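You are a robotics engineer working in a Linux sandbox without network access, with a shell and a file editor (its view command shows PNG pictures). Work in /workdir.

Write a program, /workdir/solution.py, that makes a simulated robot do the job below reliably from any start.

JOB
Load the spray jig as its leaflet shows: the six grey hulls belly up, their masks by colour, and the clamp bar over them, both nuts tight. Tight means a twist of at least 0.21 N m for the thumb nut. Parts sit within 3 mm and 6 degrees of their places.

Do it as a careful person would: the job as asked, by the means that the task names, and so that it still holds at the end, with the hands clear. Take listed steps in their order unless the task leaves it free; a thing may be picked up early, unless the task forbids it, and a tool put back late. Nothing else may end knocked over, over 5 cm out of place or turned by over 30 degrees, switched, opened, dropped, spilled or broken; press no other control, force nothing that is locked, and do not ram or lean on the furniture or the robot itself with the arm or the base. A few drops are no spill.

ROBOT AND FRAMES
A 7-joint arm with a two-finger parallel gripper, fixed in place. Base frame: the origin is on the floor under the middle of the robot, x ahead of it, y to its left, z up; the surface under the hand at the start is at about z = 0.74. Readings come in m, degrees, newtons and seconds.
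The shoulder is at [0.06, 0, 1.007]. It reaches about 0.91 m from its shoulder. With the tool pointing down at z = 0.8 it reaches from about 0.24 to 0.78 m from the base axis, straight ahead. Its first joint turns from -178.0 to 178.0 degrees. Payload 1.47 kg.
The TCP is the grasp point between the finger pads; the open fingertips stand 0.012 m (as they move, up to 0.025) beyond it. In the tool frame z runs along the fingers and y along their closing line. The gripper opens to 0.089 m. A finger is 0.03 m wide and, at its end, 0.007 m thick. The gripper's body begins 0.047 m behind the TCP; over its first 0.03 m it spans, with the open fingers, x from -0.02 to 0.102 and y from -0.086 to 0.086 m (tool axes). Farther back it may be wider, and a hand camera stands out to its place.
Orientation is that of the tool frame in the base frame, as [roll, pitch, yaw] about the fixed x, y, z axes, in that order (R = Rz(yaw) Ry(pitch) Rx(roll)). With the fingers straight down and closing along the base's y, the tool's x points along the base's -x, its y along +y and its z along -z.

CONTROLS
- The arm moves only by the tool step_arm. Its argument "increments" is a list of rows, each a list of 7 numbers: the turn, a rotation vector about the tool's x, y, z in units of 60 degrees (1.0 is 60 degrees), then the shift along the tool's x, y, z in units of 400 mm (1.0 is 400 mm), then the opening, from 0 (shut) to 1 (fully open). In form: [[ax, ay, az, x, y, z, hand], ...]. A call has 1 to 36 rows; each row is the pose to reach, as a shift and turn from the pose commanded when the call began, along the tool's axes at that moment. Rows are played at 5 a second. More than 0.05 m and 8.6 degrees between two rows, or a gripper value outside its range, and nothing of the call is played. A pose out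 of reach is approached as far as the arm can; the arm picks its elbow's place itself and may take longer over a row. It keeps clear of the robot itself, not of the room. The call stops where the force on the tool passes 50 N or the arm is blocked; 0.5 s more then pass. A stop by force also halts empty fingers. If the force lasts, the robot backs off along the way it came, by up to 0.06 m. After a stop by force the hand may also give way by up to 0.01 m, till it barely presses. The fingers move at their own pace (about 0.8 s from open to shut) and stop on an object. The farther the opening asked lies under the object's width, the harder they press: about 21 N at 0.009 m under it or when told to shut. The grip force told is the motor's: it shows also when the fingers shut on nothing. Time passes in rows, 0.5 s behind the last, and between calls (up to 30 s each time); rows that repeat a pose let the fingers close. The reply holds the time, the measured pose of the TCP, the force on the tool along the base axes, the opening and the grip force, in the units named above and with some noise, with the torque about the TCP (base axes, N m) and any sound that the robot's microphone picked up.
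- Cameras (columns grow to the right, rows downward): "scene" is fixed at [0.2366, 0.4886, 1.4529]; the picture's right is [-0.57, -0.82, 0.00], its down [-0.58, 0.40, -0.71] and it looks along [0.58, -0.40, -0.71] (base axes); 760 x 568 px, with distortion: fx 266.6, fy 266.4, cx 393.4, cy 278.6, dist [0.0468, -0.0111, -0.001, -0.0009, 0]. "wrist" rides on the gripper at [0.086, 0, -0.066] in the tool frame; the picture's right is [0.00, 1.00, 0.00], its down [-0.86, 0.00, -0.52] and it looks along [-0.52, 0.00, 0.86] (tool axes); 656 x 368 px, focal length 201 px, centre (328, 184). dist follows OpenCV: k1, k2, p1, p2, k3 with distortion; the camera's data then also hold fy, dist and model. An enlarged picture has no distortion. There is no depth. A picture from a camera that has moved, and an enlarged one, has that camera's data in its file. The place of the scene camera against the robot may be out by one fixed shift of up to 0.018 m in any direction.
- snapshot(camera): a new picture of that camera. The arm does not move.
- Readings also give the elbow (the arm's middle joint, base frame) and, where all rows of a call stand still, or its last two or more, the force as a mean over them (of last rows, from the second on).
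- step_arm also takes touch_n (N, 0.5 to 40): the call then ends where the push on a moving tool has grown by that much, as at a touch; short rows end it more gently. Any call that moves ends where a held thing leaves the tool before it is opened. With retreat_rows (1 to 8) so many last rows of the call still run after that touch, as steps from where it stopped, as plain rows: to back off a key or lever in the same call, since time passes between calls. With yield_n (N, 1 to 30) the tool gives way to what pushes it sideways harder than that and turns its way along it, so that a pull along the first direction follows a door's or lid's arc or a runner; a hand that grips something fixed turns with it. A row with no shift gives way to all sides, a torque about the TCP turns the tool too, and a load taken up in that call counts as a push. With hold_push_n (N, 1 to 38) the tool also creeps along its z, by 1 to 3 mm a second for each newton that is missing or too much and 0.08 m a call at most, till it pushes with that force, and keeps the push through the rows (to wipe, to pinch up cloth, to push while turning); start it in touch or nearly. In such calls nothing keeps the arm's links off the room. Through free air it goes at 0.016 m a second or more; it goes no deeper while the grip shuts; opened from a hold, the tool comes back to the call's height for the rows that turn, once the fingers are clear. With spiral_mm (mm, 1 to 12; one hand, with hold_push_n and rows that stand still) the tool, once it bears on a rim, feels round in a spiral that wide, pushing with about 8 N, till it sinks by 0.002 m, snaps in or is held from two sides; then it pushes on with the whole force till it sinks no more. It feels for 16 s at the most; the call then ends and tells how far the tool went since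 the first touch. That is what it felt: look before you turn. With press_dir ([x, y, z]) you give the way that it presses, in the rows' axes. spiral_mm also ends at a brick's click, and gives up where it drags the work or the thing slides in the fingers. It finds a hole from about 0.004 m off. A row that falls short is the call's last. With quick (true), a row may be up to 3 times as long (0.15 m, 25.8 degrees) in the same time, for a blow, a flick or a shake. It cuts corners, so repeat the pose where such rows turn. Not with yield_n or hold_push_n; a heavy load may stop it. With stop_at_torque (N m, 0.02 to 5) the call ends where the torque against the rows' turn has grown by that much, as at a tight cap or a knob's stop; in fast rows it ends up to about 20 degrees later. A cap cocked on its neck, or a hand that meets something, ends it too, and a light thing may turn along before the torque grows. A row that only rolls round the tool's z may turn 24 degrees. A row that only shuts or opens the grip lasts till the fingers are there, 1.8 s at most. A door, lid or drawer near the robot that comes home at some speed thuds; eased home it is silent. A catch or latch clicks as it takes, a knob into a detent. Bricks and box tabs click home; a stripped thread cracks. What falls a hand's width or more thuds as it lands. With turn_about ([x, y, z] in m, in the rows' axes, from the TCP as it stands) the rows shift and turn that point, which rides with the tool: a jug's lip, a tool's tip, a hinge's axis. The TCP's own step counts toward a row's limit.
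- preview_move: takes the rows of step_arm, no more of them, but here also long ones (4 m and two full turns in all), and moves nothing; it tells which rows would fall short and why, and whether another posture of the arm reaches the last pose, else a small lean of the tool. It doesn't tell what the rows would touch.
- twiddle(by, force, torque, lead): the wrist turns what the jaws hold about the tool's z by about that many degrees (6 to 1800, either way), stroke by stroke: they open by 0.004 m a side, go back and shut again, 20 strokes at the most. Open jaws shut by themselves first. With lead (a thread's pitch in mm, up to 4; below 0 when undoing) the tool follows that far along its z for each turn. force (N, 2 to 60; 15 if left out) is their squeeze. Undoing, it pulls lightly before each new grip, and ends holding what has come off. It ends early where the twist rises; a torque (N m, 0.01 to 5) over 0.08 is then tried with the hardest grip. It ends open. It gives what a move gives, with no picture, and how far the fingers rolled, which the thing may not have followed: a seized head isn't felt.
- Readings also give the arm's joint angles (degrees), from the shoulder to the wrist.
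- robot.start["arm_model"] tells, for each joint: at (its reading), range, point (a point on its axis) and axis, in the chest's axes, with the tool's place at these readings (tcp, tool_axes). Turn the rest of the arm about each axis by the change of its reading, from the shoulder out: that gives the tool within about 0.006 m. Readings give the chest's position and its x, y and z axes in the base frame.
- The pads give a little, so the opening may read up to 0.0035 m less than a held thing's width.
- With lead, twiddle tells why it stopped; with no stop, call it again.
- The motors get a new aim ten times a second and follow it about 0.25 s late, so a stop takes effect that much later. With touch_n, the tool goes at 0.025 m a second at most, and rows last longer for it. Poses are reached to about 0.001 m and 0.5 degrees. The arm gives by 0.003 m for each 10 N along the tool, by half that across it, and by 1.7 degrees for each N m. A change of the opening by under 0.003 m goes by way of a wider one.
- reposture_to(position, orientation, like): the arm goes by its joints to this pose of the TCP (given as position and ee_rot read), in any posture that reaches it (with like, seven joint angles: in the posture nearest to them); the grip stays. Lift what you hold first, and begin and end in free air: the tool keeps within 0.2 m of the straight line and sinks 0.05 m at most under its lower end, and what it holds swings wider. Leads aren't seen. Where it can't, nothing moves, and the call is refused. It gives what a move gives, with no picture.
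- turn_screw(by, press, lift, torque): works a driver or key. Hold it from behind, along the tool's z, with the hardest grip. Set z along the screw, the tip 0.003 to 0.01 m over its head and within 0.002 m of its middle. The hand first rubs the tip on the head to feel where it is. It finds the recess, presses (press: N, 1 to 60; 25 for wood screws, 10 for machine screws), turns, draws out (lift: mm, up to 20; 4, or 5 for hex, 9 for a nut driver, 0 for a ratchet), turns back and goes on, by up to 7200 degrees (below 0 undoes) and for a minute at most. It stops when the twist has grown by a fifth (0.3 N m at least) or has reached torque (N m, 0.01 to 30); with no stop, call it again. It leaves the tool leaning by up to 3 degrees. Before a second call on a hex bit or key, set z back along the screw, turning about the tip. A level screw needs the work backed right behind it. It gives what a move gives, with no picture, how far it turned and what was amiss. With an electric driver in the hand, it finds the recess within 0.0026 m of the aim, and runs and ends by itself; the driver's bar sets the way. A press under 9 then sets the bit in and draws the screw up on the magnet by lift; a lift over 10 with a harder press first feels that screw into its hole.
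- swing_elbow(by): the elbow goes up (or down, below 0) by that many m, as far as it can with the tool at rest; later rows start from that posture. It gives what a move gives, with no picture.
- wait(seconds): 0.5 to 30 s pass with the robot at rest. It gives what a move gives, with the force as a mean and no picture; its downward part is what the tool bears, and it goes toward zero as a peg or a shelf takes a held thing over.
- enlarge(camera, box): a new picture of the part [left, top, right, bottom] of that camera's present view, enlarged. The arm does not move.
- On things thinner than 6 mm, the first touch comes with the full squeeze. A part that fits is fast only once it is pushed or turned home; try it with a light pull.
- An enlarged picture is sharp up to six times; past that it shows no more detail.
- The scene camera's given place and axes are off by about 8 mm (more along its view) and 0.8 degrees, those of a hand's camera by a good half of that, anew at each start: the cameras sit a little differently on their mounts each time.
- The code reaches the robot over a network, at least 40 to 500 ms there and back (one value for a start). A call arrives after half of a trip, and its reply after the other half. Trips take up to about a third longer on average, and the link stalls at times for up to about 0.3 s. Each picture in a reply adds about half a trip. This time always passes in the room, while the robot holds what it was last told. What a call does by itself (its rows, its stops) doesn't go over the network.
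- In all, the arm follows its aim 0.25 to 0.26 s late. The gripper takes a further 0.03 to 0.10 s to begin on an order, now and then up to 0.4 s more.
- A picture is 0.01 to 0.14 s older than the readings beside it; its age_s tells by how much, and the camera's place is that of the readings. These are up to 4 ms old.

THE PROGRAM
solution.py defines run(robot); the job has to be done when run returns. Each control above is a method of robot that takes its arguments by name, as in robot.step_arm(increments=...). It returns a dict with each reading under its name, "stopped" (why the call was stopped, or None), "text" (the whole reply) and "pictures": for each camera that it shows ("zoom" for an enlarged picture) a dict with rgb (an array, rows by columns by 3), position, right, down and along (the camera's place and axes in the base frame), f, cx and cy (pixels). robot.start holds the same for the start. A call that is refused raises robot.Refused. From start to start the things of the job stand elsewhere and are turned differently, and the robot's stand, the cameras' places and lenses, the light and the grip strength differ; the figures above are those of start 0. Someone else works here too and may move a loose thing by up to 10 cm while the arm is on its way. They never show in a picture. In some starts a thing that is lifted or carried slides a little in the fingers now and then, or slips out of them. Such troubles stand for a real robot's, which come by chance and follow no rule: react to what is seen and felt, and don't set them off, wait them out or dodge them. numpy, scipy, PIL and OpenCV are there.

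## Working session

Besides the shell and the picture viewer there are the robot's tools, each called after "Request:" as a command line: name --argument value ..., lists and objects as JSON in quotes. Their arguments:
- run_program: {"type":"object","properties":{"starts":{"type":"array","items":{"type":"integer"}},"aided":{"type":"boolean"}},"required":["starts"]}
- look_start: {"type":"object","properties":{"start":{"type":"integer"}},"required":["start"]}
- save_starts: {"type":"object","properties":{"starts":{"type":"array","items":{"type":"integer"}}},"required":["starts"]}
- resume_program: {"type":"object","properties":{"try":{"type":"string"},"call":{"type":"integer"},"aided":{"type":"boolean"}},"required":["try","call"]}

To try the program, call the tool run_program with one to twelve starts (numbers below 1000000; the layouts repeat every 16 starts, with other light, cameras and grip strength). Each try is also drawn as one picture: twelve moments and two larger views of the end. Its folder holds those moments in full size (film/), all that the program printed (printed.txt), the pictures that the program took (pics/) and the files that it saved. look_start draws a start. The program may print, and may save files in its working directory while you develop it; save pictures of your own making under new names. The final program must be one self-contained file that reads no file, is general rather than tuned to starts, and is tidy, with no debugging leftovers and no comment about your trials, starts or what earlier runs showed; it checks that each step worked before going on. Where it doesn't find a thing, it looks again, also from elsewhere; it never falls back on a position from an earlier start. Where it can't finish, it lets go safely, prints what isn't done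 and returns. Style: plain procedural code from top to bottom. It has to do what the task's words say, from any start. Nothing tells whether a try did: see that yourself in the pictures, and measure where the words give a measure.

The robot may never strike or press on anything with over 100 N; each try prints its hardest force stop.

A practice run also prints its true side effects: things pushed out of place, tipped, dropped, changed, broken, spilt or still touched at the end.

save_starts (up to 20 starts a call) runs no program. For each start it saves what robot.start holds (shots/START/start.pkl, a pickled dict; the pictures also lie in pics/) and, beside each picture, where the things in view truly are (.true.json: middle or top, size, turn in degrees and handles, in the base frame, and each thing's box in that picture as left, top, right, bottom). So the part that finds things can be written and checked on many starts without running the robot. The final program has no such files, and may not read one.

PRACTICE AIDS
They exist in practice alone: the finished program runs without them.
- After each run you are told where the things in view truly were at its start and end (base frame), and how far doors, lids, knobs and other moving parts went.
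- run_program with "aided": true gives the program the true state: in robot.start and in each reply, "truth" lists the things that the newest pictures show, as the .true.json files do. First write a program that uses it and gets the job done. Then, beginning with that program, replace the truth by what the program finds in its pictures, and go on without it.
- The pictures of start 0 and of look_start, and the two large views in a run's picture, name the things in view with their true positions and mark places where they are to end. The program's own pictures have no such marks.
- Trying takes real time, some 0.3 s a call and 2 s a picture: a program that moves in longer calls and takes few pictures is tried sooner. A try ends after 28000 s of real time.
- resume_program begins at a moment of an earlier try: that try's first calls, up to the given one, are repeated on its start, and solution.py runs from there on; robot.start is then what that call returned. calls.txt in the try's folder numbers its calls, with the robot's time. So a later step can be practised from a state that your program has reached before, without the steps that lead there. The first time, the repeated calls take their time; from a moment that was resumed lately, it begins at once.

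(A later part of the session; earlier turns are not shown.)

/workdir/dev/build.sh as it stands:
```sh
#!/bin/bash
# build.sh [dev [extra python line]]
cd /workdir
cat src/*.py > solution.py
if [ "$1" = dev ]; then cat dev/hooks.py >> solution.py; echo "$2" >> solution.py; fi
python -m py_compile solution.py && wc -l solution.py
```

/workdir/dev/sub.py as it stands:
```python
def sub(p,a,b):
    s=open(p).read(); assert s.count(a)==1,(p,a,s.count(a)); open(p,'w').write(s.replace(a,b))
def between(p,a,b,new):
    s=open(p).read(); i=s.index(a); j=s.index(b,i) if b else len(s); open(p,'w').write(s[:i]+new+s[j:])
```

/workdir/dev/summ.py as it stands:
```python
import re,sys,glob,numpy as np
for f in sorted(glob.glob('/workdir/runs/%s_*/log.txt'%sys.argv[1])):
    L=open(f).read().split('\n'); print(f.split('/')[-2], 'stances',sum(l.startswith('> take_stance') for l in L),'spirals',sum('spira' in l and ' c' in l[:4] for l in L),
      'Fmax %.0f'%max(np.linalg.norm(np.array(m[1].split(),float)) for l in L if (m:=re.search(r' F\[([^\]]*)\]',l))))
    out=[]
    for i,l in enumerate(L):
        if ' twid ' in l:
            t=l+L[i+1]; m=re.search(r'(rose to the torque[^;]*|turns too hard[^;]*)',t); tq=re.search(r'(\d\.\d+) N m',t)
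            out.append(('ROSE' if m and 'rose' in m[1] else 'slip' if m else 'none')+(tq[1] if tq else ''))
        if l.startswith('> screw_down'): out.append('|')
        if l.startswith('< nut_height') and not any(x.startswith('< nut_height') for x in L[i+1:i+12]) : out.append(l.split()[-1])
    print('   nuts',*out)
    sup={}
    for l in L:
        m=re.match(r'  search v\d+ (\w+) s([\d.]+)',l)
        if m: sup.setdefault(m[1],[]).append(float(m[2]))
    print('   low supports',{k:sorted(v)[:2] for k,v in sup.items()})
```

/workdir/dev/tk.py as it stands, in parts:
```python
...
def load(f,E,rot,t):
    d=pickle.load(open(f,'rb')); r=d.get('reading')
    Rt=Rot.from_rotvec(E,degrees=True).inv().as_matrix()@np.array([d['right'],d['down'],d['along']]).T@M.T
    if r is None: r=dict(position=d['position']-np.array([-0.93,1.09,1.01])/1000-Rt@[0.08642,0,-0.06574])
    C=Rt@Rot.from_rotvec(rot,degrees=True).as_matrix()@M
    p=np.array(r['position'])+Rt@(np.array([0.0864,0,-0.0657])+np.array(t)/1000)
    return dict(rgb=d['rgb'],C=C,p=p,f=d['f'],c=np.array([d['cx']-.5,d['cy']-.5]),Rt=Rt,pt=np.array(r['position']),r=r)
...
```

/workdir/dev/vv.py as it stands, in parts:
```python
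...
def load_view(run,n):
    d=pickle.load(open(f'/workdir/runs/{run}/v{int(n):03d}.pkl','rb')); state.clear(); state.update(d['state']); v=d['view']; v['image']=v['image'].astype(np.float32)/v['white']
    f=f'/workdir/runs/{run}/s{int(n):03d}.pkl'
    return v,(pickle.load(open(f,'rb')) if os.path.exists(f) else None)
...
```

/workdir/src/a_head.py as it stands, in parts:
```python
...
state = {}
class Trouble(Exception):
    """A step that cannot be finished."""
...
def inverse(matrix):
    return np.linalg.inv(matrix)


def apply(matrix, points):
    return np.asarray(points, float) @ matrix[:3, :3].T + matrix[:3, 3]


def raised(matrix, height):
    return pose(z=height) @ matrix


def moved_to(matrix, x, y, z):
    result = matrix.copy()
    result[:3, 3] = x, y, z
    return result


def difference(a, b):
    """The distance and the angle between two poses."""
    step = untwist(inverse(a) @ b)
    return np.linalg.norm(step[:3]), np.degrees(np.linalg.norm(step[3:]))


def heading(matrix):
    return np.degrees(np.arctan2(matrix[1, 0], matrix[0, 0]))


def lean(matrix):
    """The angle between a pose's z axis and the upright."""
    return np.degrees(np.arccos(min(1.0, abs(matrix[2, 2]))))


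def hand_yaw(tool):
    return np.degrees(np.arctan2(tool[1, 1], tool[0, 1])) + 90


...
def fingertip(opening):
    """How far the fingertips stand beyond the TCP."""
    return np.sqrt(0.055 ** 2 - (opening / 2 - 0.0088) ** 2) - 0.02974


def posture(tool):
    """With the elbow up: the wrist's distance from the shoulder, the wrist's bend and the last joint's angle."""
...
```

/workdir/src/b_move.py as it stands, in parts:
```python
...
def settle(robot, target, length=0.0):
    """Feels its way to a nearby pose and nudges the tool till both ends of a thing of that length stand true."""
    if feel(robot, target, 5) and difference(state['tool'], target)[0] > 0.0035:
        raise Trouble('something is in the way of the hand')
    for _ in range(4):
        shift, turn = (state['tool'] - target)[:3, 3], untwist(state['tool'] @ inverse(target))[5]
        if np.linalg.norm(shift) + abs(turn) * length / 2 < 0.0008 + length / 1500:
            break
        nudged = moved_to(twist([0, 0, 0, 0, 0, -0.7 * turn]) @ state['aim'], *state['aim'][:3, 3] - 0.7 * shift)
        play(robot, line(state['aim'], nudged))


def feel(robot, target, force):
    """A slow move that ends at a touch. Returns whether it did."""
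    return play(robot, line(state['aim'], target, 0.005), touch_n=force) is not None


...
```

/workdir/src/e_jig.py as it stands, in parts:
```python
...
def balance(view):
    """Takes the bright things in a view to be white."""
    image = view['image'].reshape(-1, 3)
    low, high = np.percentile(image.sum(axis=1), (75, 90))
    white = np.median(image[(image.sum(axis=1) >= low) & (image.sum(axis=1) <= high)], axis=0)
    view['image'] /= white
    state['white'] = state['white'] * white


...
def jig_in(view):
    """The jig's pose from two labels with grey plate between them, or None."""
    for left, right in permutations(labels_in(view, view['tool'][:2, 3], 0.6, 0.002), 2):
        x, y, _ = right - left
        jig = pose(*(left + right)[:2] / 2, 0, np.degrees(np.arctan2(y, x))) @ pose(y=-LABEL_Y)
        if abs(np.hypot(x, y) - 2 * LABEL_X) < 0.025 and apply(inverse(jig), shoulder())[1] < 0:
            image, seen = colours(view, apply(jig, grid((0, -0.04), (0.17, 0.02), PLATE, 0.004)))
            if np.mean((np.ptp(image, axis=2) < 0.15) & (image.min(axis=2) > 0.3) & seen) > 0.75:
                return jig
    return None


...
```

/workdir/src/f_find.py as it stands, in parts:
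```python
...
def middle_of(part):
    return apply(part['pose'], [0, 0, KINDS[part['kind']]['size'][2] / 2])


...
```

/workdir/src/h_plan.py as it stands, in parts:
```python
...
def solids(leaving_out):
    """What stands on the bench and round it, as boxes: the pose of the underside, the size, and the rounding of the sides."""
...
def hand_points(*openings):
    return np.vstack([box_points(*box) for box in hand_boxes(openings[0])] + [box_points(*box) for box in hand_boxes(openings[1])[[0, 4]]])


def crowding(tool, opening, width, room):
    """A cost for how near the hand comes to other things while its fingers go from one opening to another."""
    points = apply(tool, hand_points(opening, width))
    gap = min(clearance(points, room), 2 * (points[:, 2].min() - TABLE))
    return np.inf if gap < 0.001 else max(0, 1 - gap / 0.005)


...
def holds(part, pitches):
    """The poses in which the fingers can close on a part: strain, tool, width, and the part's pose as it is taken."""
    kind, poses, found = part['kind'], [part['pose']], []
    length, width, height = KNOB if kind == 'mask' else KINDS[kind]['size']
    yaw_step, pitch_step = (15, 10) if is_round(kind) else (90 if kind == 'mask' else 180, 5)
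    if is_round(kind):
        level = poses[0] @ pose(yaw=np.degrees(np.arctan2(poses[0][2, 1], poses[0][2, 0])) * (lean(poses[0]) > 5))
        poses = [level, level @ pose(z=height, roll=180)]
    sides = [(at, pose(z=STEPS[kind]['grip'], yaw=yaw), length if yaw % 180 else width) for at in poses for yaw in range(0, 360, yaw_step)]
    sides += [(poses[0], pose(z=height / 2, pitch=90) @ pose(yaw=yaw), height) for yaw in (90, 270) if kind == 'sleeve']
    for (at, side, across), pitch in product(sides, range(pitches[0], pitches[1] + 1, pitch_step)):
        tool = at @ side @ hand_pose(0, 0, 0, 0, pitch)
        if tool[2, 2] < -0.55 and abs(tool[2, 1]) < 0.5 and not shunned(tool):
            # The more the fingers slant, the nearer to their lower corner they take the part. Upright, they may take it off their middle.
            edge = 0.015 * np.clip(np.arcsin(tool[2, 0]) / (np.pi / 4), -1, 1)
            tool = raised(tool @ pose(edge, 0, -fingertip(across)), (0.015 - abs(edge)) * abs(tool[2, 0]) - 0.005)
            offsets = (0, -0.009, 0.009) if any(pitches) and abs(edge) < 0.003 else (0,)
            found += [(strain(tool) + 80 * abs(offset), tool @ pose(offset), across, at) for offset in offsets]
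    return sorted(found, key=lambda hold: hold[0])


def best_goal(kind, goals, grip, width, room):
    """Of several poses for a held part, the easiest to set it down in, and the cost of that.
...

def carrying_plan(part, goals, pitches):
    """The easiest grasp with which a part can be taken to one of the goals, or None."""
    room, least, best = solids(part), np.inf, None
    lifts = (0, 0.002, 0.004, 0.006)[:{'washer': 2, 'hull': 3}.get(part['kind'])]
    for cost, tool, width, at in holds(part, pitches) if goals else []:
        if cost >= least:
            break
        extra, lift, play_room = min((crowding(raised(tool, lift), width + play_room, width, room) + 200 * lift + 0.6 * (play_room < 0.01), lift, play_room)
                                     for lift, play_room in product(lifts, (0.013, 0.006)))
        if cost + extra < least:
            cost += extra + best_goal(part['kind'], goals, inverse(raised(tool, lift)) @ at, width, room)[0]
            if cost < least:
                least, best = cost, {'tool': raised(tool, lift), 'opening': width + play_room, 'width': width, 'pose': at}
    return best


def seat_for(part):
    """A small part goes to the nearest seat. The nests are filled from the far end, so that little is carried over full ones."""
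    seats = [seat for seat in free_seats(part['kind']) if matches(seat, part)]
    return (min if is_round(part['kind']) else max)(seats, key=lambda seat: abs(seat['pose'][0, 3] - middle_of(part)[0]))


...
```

```bash
cd /workdir; grep -n "hull grey\|sleeve cream" runs/028_start142/log.txt | head -22 | cut -c1-130; grep -n "look_at hull \[-3" runs/028_start142/log.txt; grep -n -A3 "look_at hull \[-33[0-9]" runs/028_start142/log.txt | cut -c1-170 | tail -5; python dev/summ.py 028 2>&1 | cut -c1-250
```

```text
52:      hull grey s0.42 [-315.   129.2  740.1] y-0.0 l0.0 
53:      hull grey s0.42 [-336.6 -140.2  740.1] y-4.1 l0.0 
54:      hull grey s0.40 [-320.3  -73.3  740.1] y1.1 l0.0 
55:      hull grey s0.39 [-340.2  210.4  740.1] y13.7 l0.0 
56:      hull grey s0.33 [-317.    64.4  740.1] y7.9 l0.0 
57:      hull grey s0.28 [-321.1   -2.5  740.1] y5.0 l0.0 
60:      sleeve cream s0.52 [ 101.3 -203.1  738.8] y-0.0 l0.0 
61:      sleeve cream s0.52 [-304.7 -205.8  739.5] y0.0 l0.0 
65:< choose seating_plan hull grey [-336.6 -140.2  740.1] y-4.1 l0.0 tool [-336.6 -140.2  769.1] y-4.1 l0.0 hy-4 open 54
105:      hull grey s0.42 [-314.9  129.1  740. ] y-0.1 l0.0 
106:      hull grey s0.41 [-320.3  -73.4  740.1] y1.0 l0.0 
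107:      hull grey s0.41 [-291.6 -167.6  740.1] y-2.5 l0.0 
108:      hull grey s0.39 [-340.3  210.3  740.1] y13.7 l0.0 
109:      hull grey s0.32 [-317.    64.3  740.1] y7.8 l0.0 
110:      hull grey s0.31 [-321.    -2.6  740.1] y5.1 l0.0 
113:      sleeve cream s0.51 [ 101.5 -203.4  738.6] y-0.0 l0.0 
114:      sleeve cream s0.47 [-304.6 -206.1  739.3] y0.0 l0.0 
118:< choose seating_plan hull grey [-320.3  -73.4  740.1] y1.0 l0.0 tool [-320.3  -73.4  769.1] y1.0 l0.0 hy1 open 54
147:< choose seating_plan hull grey [-321.    -2.6  740.1] y5.1 l0.0 tool [-321.    -2.6  769.1] y5.1 l0.0 hy5 open 54
175:< choose seating_plan hull grey [-317.    64.3  740.1] y7.8 l0.0 tool [-317.    64.3  769.1] y7.8 l0.0 hy8 open 54
204:< choose seating_plan hull grey [-314.9  129.1  740. ] y-0.1 l0.0 tool [-323.9  129.1  769. ] y-0.1 l0.0 hy-0 open 54
236:< choose dragging_plan hull grey [-340.3  210.3  740.1] y13.7 l0.0 tool [-340.3  212.   779.5] y180.0 l10.0 hy180 open 0
70:< look_at hull [-335.9 -141.   740.2] y-4.3 l0.1
123:< look_at hull [-319.4  -73.7  739.9] y0.9 l0.2
152:< look_at hull [-320.2   -2.6  740. ] y5.1 l0.1
180:< look_at hull [-316.3   64.6  740.2] y8.0 l0.1
209:< look_at hull [-313.4  129.6  740.4] y0.2 l1.0
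233:< look_at hull [-32.    0.3 752.4] y90.1 l1.0
241:< look_at hull [-341.3  210.7  740.3] y13.9 l0.6
253:< look_at hull [-358.8   62.8  740.4] y13.8 l0.1
70:< look_at hull [-335.9 -141.   740.2] y-4.3 l0.1
71-> pick_up t81
72-  c37 t82 step 2 [-335.3 -141.3  799.1] hy-4.2 l0.2 F[ 0.5  0.3 -1.2] Tz-0.03 w54.0/0 q[ 70   7   9 140  -2  33 130] m0.34,33,129  
73-  c38 t84 step 6 [-336.2 -140.7  775.4] hy-4.2 l0.3 F[-0.1 -0.5  0.9] Tz0.00 w54.0/0 q[ 71  11   9 140  -3  29 132] m0.34,29,128 touch stopped in row 6: the force on t
028_start136 stances 2 spirals 1 Fmax 7
   nuts | 0.98 0.42 -0.11 0.70 0.56 ROSE 0.73 | 2.14 0.83 0.07 0.37 0.38 0.26 0.20 ROSE 0.45
   low supports {'hull': [0.66, 0.67], 'mask': [0.69, 0.72], 'sleeve': [0.61, 0.62], 'bar': [0.81], 'washer': [0.64, 0.67], 'nut': [0.33, 0.53]}
028_start138 stances 2 spirals 3 Fmax 9
   nuts | 1.47 0.53 0.09 -0.09 0.01 -0.27 ROSE 0.30 | 1.18 0.45 0.20 -0.23 0.00 0.15 ROSE 0.04
   low supports {'hull': [0.68, 0.7], 'mask': [0.69, 0.7], 'sleeve': [0.55, 0.58], 'bar': [0.88, 0.88], 'washer': [0.63, 0.7], 'nut': [0.54, 0.55]}
028_start140 stances 2 spirals 2 Fmax 9
   nuts | 1.68 0.39 -0.08 0.10 0.07 -0.05 ROSE 0.07 | 1.41 0.69 0.28 0.11 0.17 0.39 ROSE 0.28
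   low supports {'hull': [0.67, 0.67], 'mask': [0.69, 0.71], 'sleeve': [0.48, 0.52], 'bar': [0.74], 'washer': [0.61, 0.61], 'nut': [0.49, 0.51]}
028_start141 stances 1 spirals 0 Fmax 8
   nuts
   low supports {'hull': [0.69, 0.71], 'mask': [0.69, 0.74], 'sleeve': [0.56, 0.61], 'bar': [0.79], 'washer': [0.64, 0.7]}
028_start142 stances 2 spirals 4 Fmax 11
   nuts | 4.60 0.91 -0.12 0.17 0.13 -0.12 0.13 ROSE 0.14 | 2.65 0.28 0.05 -0.05 0.12 -0.23 0.03 ROSE 0.07
   low supports {'hull': [0.67, 0.72], 'sleeve': [0.56, 0.63], 'mask': [0.69, 0.71], 'bar': [0.85, 0.86], 'washer': [0.66, 0.69], 'nut': [0.53, 0.54]}
028_start143 stances 7 spirals 0 Fmax 1
   nuts
   low supports {}
028_start144 stances 2 spirals 1 Fmax 8
   nuts
   low supports {'hull': [0.69, 0.73], 'mask': [0.69, 0.7], 'sleeve': [0.61, 0.64], 'bar': [0.84], 'washer': [0.76, 0.77]}
```

```bash
cd /workdir; cat > /tmp/e.py <<'E'
exec(open('/workdir/dev/sub.py').read())
sub('src/h_plan.py','''            edge = 0.015 * np.clip(np.arcsin(tool[2, 0]) / (np.pi / 4), -1, 1)
''','''            slant = np.degrees(np.arcsin(tool[2, 0]))
            edge = np.sign(slant) * np.interp(abs(slant), (0, 10, 45), (0, 0.0125 if kind in ('washer', 'nut') else 0.0033, 0.015))
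''')
between('src/h_plan.py','def carrying_plan(','def seat_for(','''def carrying_plan(part, goals, pitches):
    """The easiest grasp with which a part can be taken to one of the goals, or None. Where room is tight, the fingers open
    less or stay higher. A washer gives them so little to hold that they go down till they bear on what it lies on."""
    room, least, best = solids(part), np.inf, None
    stride, count, sink = {'washer': (0.001, 4, 0.002), 'hull': (0.002, 3, 0)}.get(part['kind'], (0.002, 4, 0))
    for cost, tool, width, at in holds(part, pitches) if goals else []:
        if cost >= least:
            break
        extra, lift, spare = min((crowding(raised(tool, lift * stride), width + spare, width, room) + 0.45 * lift + 0.6 * (spare < 0.01), lift, spare)
                                 for lift, spare in product(range(count), (0.013, 0.006)))
        if cost + extra < least:
            tool = raised(tool, lift * stride - sink)
            cost += extra + best_goal(part['kind'], goals, inverse(tool) @ at, width, room)[0]
            if cost < least:
                least, best = cost, {'tool': tool, 'opening': width + spare, 'width': width, 'pose': at}
    return best


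''')
sub('src/b_move.py','''    if feel(robot, target, 5) and difference(state['tool'], target)[0] > 0.0035:
        raise Trouble('something is in the way of the hand')
''','''    if feel(robot, target, 5):
        if difference(state['tool'], target)[0] > 0.0035:
            raise Trouble('something is in the way of the hand')
        target = moved_to(target, *target[:2, 3], state['tool'][2, 3])
''')
sub('src/e_jig.py','''    """Takes the bright things in a view to be white."""
    image = view['image'].reshape(-1, 3)
''','''    """Takes the bright things in a view, other than glare, to be white."""
    image = view['image'][(view['image'] * state['white']).max(axis=2) < 252]
''')
sub('src/e_jig.py','''            if np.mean((np.ptp(image, axis=2) < 0.15) & (image.min(axis=2) > 0.3) & seen) > 0.75:''','''            if np.mean((image.min(axis=2) > np.maximum(0.3, 0.7 * image.max(axis=2))) & seen) > 0.75:''')
E
python /tmp/e.py; ls shots | tr '\n' ' '; ls shots/0 shots/0/pics; head -c 600 allstarts.txt; cat dev/t14.py
```

```text
0 1 10 11 12 13 14 15 2 3 4 5 6 7 8 9 shots/0:
pics
start.pkl

shots/0/pics:
000_scene.json
000_scene.png
000_scene.true.json
000_wrist.json
000_wrist.png
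000_wrist.true.json
0 [0.3663, -0.3528, 1.0518] [180.0, 0.0, -179.9] [0.2366 0.4886 1.4529] [ 0.5836 -0.4006 -0.7063] 266.6 (568, 760, 3) 201.3 (368, 656, 3) [-0.0001, -0.0001, 1.0072]
1 [0.3653, 0.1318, 1.007] [180.0, 0.0, 180.0] [ 0.0631 -0.6296  1.298 ] [ 0.4606  0.7153 -0.5256] 368.8 (568, 760, 3) 201.3 (368, 656, 3) [-0.0001, -0.0, 1.0071]
2 [0.3885, 0.1414, 1.0949] [-180.0, 0.0, 180.0] [0.231  0.4938 1.4475] [ 0.3866 -0.2194 -0.8958] 257.6 (568, 760, 3) 201.3 (368, 656, 3) [-0.0001, 0.0002, 1.0071]
3 [0.4476, 0.1174, 0.9981] [180.0, 0.0, -180.0] [ 0.412  -0.4769  1.2963] [ 0.4224  0.8125 -0.4018] 298.4 (568exec(open('/workdir/dev/vv.py').read().split("if __name__")[0])
def fmt(P): return '%s y%.0f l%.0f' % (np.round(P[:3, 3] * 1000).astype(int), heading(P), lean(P))
run,n,kind=sys.argv[1:4]
load_view(run,n); print('shoulder',shoulder())
for p in state['parts']:
    if p['seat'] is None: print(p['kind'],fmt(p['pose']),p.get('measured'))
    if len(sys.argv)>4: p['measured']=True
t0=time.time(); part,way,plan=choose(kind); T=plan['tool']; print(way.__name__,fmt(part['pose']),'tool',fmt(T),hand_yaw(T),posture(T),plan['opening'],time.time()-t0)
if way is regrasping_plan:
    grip=inverse(T)@plan['pose']; c,g=best_goal(part['kind'],free_spots(part),grip,plan['width'],solids(part)); print('goal',fmt(g),'tool',fmt(g@inverse(grip)),posture(g@inverse(grip)))
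```

```bash
cd /workdir; cat dev/vv.py | head -20; cat > dev/t24.py <<'E'
exec(open('/workdir/dev/vv.py').read().split("if __name__")[0])
def fmt(P): return '%s y%.0f l%.0f' % (np.round(P[:3, 3] * 1000,1), heading(P), lean(P))
for a in sys.argv[1:]:
    run,n=a.split(':'); load_view(run,n); state['setbacks']=[]
    s=pickle.load(open(f'runs/{run}/s{int(n):03d}.pkl','rb'))
    part=min((p for p in state['parts'] if p['kind']==s['kind']),key=lambda p:np.linalg.norm((p['pose']-s['at'])[:3,3])); part['pose']=s['at']; part['measured']=True
    for way in (seating_plan,regrasping_plan):
        t0=time.time(); plan=way(part)
        if not plan: print(a,way.__name__,None); continue
        T=plan['tool']; c=apply(inverse(part['pose'])@T,[(x,0,fingertip(plan['width'])) for x in (-.015,.015)])
        g=apply(inverse(T),middle_of(part)); k=apply(inverse(plan['pose'])@T,[g[0],0,fingertip(plan['width'])])
        print(a,way.__name__,fmt(part['pose']),'tool',fmt(T),'hy%.0f'%hand_yaw(T),'x%.1f'%(g[0]*1000),'contact %.1f'%(k[2]*1000),'lowest %.1f'%(apply(T,hand_points(plan['width'],plan['width']))[:,2].min()*1000),np.round(posture(T),2),'%.1fs'%(time.time()-t0))
E
python dev/t24.py 028_start141:105 028_start141:119 028_start144:72 028_start144:79 028_start144:93 028_start144:114 028_start140:98; python dev/t22.py | grep "^0.41\|^\[2"
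```

```text
# vv.py cols scale run:n ... -> v.png with the search result drawn
exec(open('/workdir/dev/h.py').read())
def load_view(run,n):
    d=pickle.load(open(f'/workdir/runs/{run}/v{int(n):03d}.pkl','rb')); state.clear(); state.update(d['state']); v=d['view']; v['image']=v['image'].astype(np.float32)/v['white']
    f=f'/workdir/runs/{run}/s{int(n):03d}.pkl'
    return v,(pickle.load(open(f,'rb')) if os.path.exists(f) else None)
if __name__=='__main__' and len(sys.argv)>3 and sys.argv[0].endswith('vv.py'):
    ims=[]
    for a in sys.argv[3:]:
        run,ns=a.split(':')
        for n in ns.split(','):
            plain=n.endswith('p'); v,s=load_view(run,n.rstrip('p'))
            ims.append(draw(v,[(SHAPES[s['kind']],s['at'])] if s and not plain else [],float(sys.argv[2]),f'{run[-3:]} v{n}'))
    show(tile(ims,int(sys.argv[1])))
028_start141:105 seating_plan [  35.  -164.5  750.1] y-0 l23 tool [  34.1 -164.6  776.3] y3 l23 hy3 x10.9 contact -1.4 lowest 747.3 [ 0.2  43.35 30.18] 1.9s
028_start141:105 regrasping_plan [  35.  -164.5  750.1] y-0 l23 tool [  34.1 -164.6  776.3] y3 l23 hy3 x10.9 contact -1.4 lowest 747.3 [ 0.2  43.35 30.18] 4.7s
028_start141:119 seating_plan [  35.  -164.7  750.4] y-0 l22 tool [  34.  -164.7  776.6] y3 l22 hy3 x11.0 contact -1.4 lowest 747.5 [ 0.2  43.15 30.62] 2.0s
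028_start141:119 regrasping_plan [  35.  -164.7  750.4] y-0 l22 tool [  34.  -164.7  776.6] y3 l22 hy3 x11.0 contact -1.4 lowest 747.5 [ 0.2  43.15 30.62] 4.9s
028_start144:72 seating_plan [  25.  -164.3  752.9] y0 l0 tool [  24.9 -168.1  779.3] y90 l20 hy90 x11.9 contact -1.4 lowest 750.4 [ 0.21 47.88 -1.79] 0.8s
028_start144:72 regrasping_plan [  25.  -164.3  752.9] y0 l0 tool [  24.9 -168.1  779.3] y90 l20 hy90 x11.9 contact -1.4 lowest 750.4 [ 0.21 47.88 -1.79] 2.7s
028_start144:79 seating_plan [  47.3 -168.1  746.2] y-0 l0 tool [  50.4 -169.9  774.6] y150 l20 hy150 x12.6 contact 0.3 lowest 745.7 [  0.17  40.63 -35.15] 0.4s
028_start144:79 regrasping_plan [  47.3 -168.1  746.2] y-0 l0 tool [  50.4 -169.9  774.6] y150 l20 hy150 x12.6 contact 0.3 lowest 745.7 [  0.17  40.63 -35.15] 2.8s
028_start144:93 seating_plan [  44.8 -178.6  746. ] y-0 l0 tool [  47.5 -181.2  774.3] y135 l20 hy135 x12.6 contact 0.3 lowest 745.5 [  0.17  43.28 -27.59] 0.3s
028_start144:93 regrasping_plan [  44.8 -178.6  746. ] y-0 l0 tool [  47.5 -181.2  774.3] y135 l20 hy135 x12.6 contact 0.3 lowest 745.5 [  0.17  43.28 -27.59] 2.6s
028_start144:114 seating_plan [ -24.1 -161.9  753.6] y-0 l0 tool [ -24.2 -165.9  779.9] y90 l20 hy90 x11.9 contact -1.4 lowest 751.0 [ 0.21 47.55  5.15] 1.0s
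028_start144:114 regrasping_plan [ -24.1 -161.9  753.6] y-0 l0 tool [ -24.2 -165.9  779.9] y90 l20 hy90 x11.9 contact -1.4 lowest 751.0 [ 0.21 47.55  5.15] 3.1s
028_start140:98 seating_plan None
028_start140:98 regrasping_plan [  81.5 -193.3  740.7] y-0 l0 tool [  81.5 -201.2  770.9] y90 l10 hy90 x12.0 contact 3.5 lowest 743.7 [ 0.25 35.35 -4.11] 2.0s
0.41100488140985 0.3006750060565342 0.8694117647058823 1.0 1.0
0.41100488140985 -0.41387500605653404 0.6976470588235294 1.0 1.0
[224. 214. 187.]
0.4150048192491263 0.3026737471991367 0.711764705882353 1.0 1.0
0.4150048192491263 -0.41587374719913667 0.30470588235294116 1.0 1.0
```

Request:
save_starts --starts '[200,201,202,203,204,205,206,207,208,209,210,211,212,213,214,215,216,217,218,219]'

```text
shots/200: start.pkl, pics/000_scene.true.json, pics/000_wrist.true.json
shots/201: start.pkl, pics/000_scene.true.json, pics/000_wrist.true.json
shots/202: start.pkl, pics/000_scene.true.json, pics/000_wrist.true.json
shots/203: start.pkl, pics/000_scene.true.json, pics/000_wrist.true.json
shots/204: start.pkl, pics/000_scene.true.json, pics/000_wrist.true.json
shots/205: start.pkl, pics/000_scene.true.json, pics/000_wrist.true.json
shots/206: start.pkl, pics/000_scene.true.json, pics/000_wrist.true.json
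shots/207: start.pkl, pics/000_scene.true.json, pics/000_wrist.true.json
shots/208: start.pkl, pics/000_scene.true.json, pics/000_wrist.true.json
shots/209: start.pkl, pics/000_scene.true.json, pics/000_wrist.true.json
shots/210: start.pkl, pics/000_scene.true.json, pics/000_wrist.true.json
shots/211: start.pkl, pics/000_scene.true.json, pics/000_wrist.true.json
shots/212: start.pkl, pics/000_scene.true.json, pics/000_wrist.true.json
shots/213: start.pkl, pics/000_scene.true.json, pics/000_wrist.true.json
shots/214: start.pkl, pics/000_scene.true.json, pics/000_wrist.true.json
shots/215: start.pkl, pics/000_scene.true.json, pics/000_wrist.true.json
shots/216: start.pkl, pics/000_scene.true.json, pics/000_wrist.true.json
shots/217: start.pkl, pics/000_scene.true.json, pics/000_wrist.true.json
shots/218: start.pkl, pics/000_scene.true.json, pics/000_wrist.true.json
shots/219: start.pkl, pics/000_scene.true.json, pics/000_wrist.true.json
```

```bash
cd /workdir; ls shots | wc -l
```

```text
36
```

Request:
save_starts --starts '[220,221,222,223,224,225,226,227,228,229,230,231,232,233,234,235,236,237,238,239]'

```text
shots/220: start.pkl, pics/000_scene.true.json, pics/000_wrist.true.json
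shots/221: start.pkl, pics/000_scene.true.json, pics/000_wrist.true.json
shots/222: start.pkl, pics/000_scene.true.json, pics/000_wrist.true.json
shots/223: start.pkl, pics/000_scene.true.json, pics/000_wrist.true.json
shots/224: start.pkl, pics/000_scene.true.json, pics/000_wrist.true.json
shots/225: start.pkl, pics/000_scene.true.json, pics/000_wrist.true.json
shots/226: start.pkl, pics/000_scene.true.json, pics/000_wrist.true.json
shots/227: start.pkl, pics/000_scene.true.json, pics/000_wrist.true.json
shots/228: start.pkl, pics/000_scene.true.json, pics/000_wrist.true.json
shots/229: start.pkl, pics/000_scene.true.json, pics/000_wrist.true.json
shots/230: start.pkl, pics/000_scene.true.json, pics/000_wrist.true.json
shots/231: start.pkl, pics/000_scene.true.json, pics/000_wrist.true.json
shots/232: start.pkl, pics/000_scene.true.json, pics/000_wrist.true.json
shots/233: start.pkl, pics/000_scene.true.json, pics/000_wrist.true.json
shots/234: start.pkl, pics/000_scene.true.json, pics/000_wrist.true.json
shots/235: start.pkl, pics/000_scene.true.json, pics/000_wrist.true.json
shots/236: start.pkl, pics/000_scene.true.json, pics/000_wrist.true.json
shots/237: start.pkl, pics/000_scene.true.json, pics/000_wrist.true.json
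shots/238: start.pkl, pics/000_scene.true.json, pics/000_wrist.true.json
shots/239: start.pkl, pics/000_scene.true.json, pics/000_wrist.true.json
```

Request:
save_starts --starts '[240,241,242,243,244,245,246,247,248,249,250,251,252,253,254,255,256,257,258,259]'

```text
shots/240: start.pkl, pics/000_scene.true.json, pics/000_wrist.true.json
shots/241: start.pkl, pics/000_scene.true.json, pics/000_wrist.true.json
shots/242: start.pkl, pics/000_scene.true.json, pics/000_wrist.true.json
shots/243: start.pkl, pics/000_scene.true.json, pics/000_wrist.true.json
shots/244: start.pkl, pics/000_scene.true.json, pics/000_wrist.true.json
shots/245: start.pkl, pics/000_scene.true.json, pics/000_wrist.true.json
shots/246: start.pkl, pics/000_scene.true.json, pics/000_wrist.true.json
shots/247: start.pkl, pics/000_scene.true.json, pics/000_wrist.true.json
shots/248: start.pkl, pics/000_scene.true.json, pics/000_wrist.true.json
shots/249: start.pkl, pics/000_scene.true.json, pics/000_wrist.true.json
shots/250: start.pkl, pics/000_scene.true.json, pics/000_wrist.true.json
shots/251: start.pkl, pics/000_scene.true.json, pics/000_wrist.true.json
shots/252: start.pkl, pics/000_scene.true.json, pics/000_wrist.true.json
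shots/253: start.pkl, pics/000_scene.true.json, pics/000_wrist.true.json
shots/254: start.pkl, pics/000_scene.true.json, pics/000_wrist.true.json
shots/255: start.pkl, pics/000_scene.true.json, pics/000_wrist.true.json
shots/256: start.pkl, pics/000_scene.true.json, pics/000_wrist.true.json
shots/257: start.pkl, pics/000_scene.true.json, pics/000_wrist.true.json
shots/258: start.pkl, pics/000_scene.true.json, pics/000_wrist.true.json
shots/259: start.pkl, pics/000_scene.true.json, pics/000_wrist.true.json
```

Request:
save_starts --starts '[260,261,262,263,264,265,266,267,268,269,270,271,272,273,274,275,276,277,278,279]'

```text
shots/260: start.pkl, pics/000_scene.true.json, pics/000_wrist.true.json
shots/261: start.pkl, pics/000_scene.true.json, pics/000_wrist.true.json
shots/262: start.pkl, pics/000_scene.true.json, pics/000_wrist.true.json
shots/263: start.pkl, pics/000_scene.true.json, pics/000_wrist.true.json
shots/264: start.pkl, pics/000_scene.true.json, pics/000_wrist.true.json
shots/265: start.pkl, pics/000_scene.true.json, pics/000_wrist.true.json
shots/266: start.pkl, pics/000_scene.true.json, pics/000_wrist.true.json
shots/267: start.pkl, pics/000_scene.true.json, pics/000_wrist.true.json
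shots/268: start.pkl, pics/000_scene.true.json, pics/000_wrist.true.json
shots/269: start.pkl, pics/000_scene.true.json, pics/000_wrist.true.json
shots/270: start.pkl, pics/000_scene.true.json, pics/000_wrist.true.json
shots/271: start.pkl, pics/000_scene.true.json, pics/000_wrist.true.json
shots/272: start.pkl, pics/000_scene.true.json, pics/000_wrist.true.json
shots/273: start.pkl, pics/000_scene.true.json, pics/000_wrist.true.json
shots/274: start.pkl, pics/000_scene.true.json, pics/000_wrist.true.json
shots/275: start.pkl, pics/000_scene.true.json, pics/000_wrist.true.json
shots/276: start.pkl, pics/000_scene.true.json, pics/000_wrist.true.json
shots/277: start.pkl, pics/000_scene.true.json, pics/000_wrist.true.json
shots/278: start.pkl, pics/000_scene.true.json, pics/000_wrist.true.json
shots/279: start.pkl, pics/000_scene.true.json, pics/000_wrist.true.json
```

```bash
cd /workdir; cat > dev/t25.py <<'E'
import cv2,numpy as np,glob,sys
ims=[];rows=[]
for s in range(int(sys.argv[1]),int(sys.argv[2])):
    im=cv2.imread(f'shots/{s}/pics/000_wrist.png'); f=im.reshape(-1,3).astype(float); t=f.sum(1); lo,hi=np.percentile(t,(75,90)); w=np.median(f[(t>=lo)&(t<=hi)],0)[::-1]
    g=cv2.cvtColor(im,cv2.COLOR_BGR2GRAY).astype(np.float32); lap=cv2.Laplacian(g,-1); noise=np.median(np.abs(lap)); sharp=np.percentile(np.abs(lap),99.5)/np.percentile(np.abs(cv2.Laplacian(cv2.GaussianBlur(g,(0,0),1.5),-1)),99.5)
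    rows.append((s,w.mean(),w[0]/w[2],w[1]/np.sqrt(w[0]*w[2]),noise,sharp,(f.min(1)>250).mean()))
    t=cv2.resize(im,(200,112),interpolation=cv2.INTER_AREA); cv2.putText(t,str(s),(2,12),0,.45,(0,255,255),1); ims.append(t)
rows=np.array(rows)
for k,n in enumerate(('bright','r/b','g','noise','sharp','clip'),1):
    o=rows[np.argsort(rows[:,k])]; print(n,[(int(r[0]),round(r[k],2)) for r in o[:4]],'med %.2f'%np.median(o[:,k]),[(int(r[0]),round(r[k],2)) for r in o[-4:]])
cv2.imwrite('v.png',np.vstack([np.hstack(ims[i:i+8]) for i in range(0,len(ims),8)]))
E
python dev/t25.py 200 280 | sed 's/np.float64//g'
```

```text
bright [(213, (103.33)), (223, (107.67)), (263, (116.33)), (227, (118.0))] med 162.00 [(277, (201.33)), (258, (201.67)), (208, (204.0)), (257, (217.0))]
r/b [(270, (0.88)), (230, (0.92)), (233, (0.94)), (263, (0.94))] med 1.05 [(212, (1.15)), (274, (1.15)), (219, (1.16)), (244, (1.28))]
g [(262, (0.99)), (232, (0.99)), (217, (0.99)), (279, (0.99))] med 1.01 [(223, (1.03)), (249, (1.04)), (208, (1.04)), (205, (1.04))]
noise [(201, (3.0)), (202, (3.0)), (203, (3.0)), (204, (3.0))] med 3.00 [(271, (4.0)), (273, (4.0)), (276, (4.0)), (278, (4.0))]
sharp [(209, (3.11)), (217, (3.19)), (202, (3.21)), (224, (3.37))] med 6.12 [(200, (12.22)), (236, (14.17)), (242, (15.42)), (276, (15.47))]
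clip [(201, (0.0)), (202, (0.0)), (203, (0.0)), (204, (0.0))] med 0.00 [(258, (0.02)), (232, (0.03)), (277, (0.04)), (271, (0.04))]
```

View /workdir/v.png

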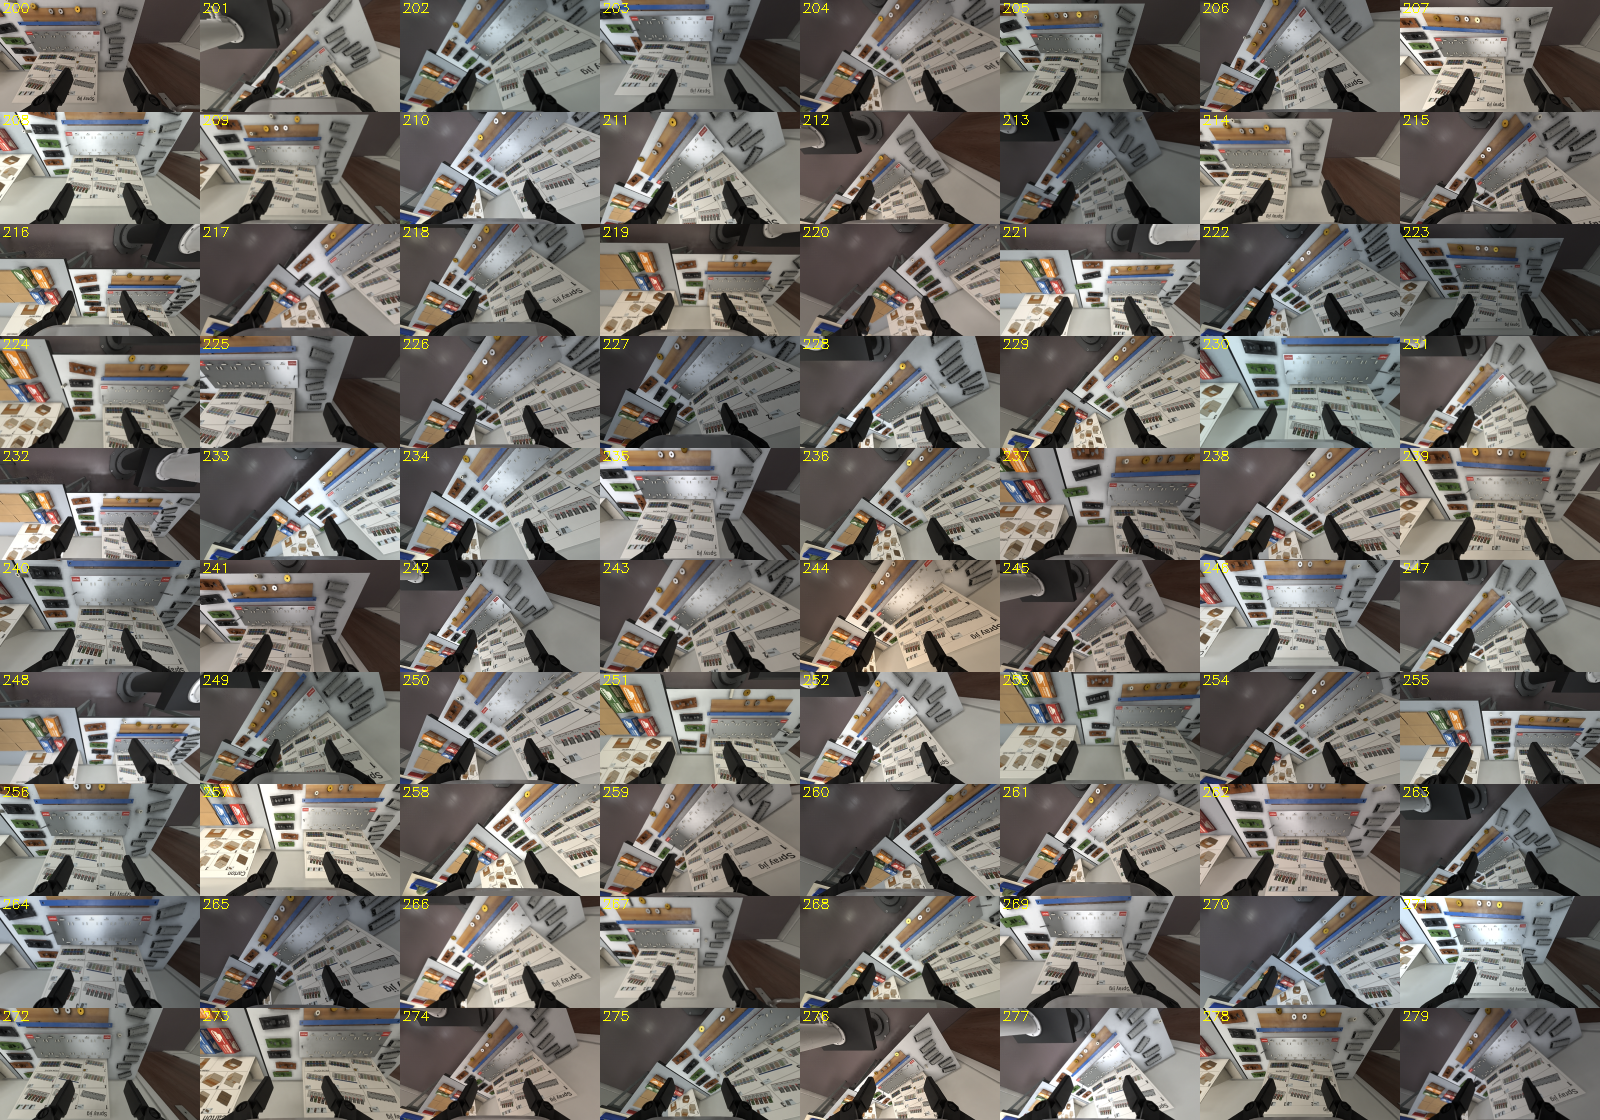

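```bash
cd /workdir; dev/build.sh dev "DEV['stages']=()"
```

```text
1504 solution.py
```

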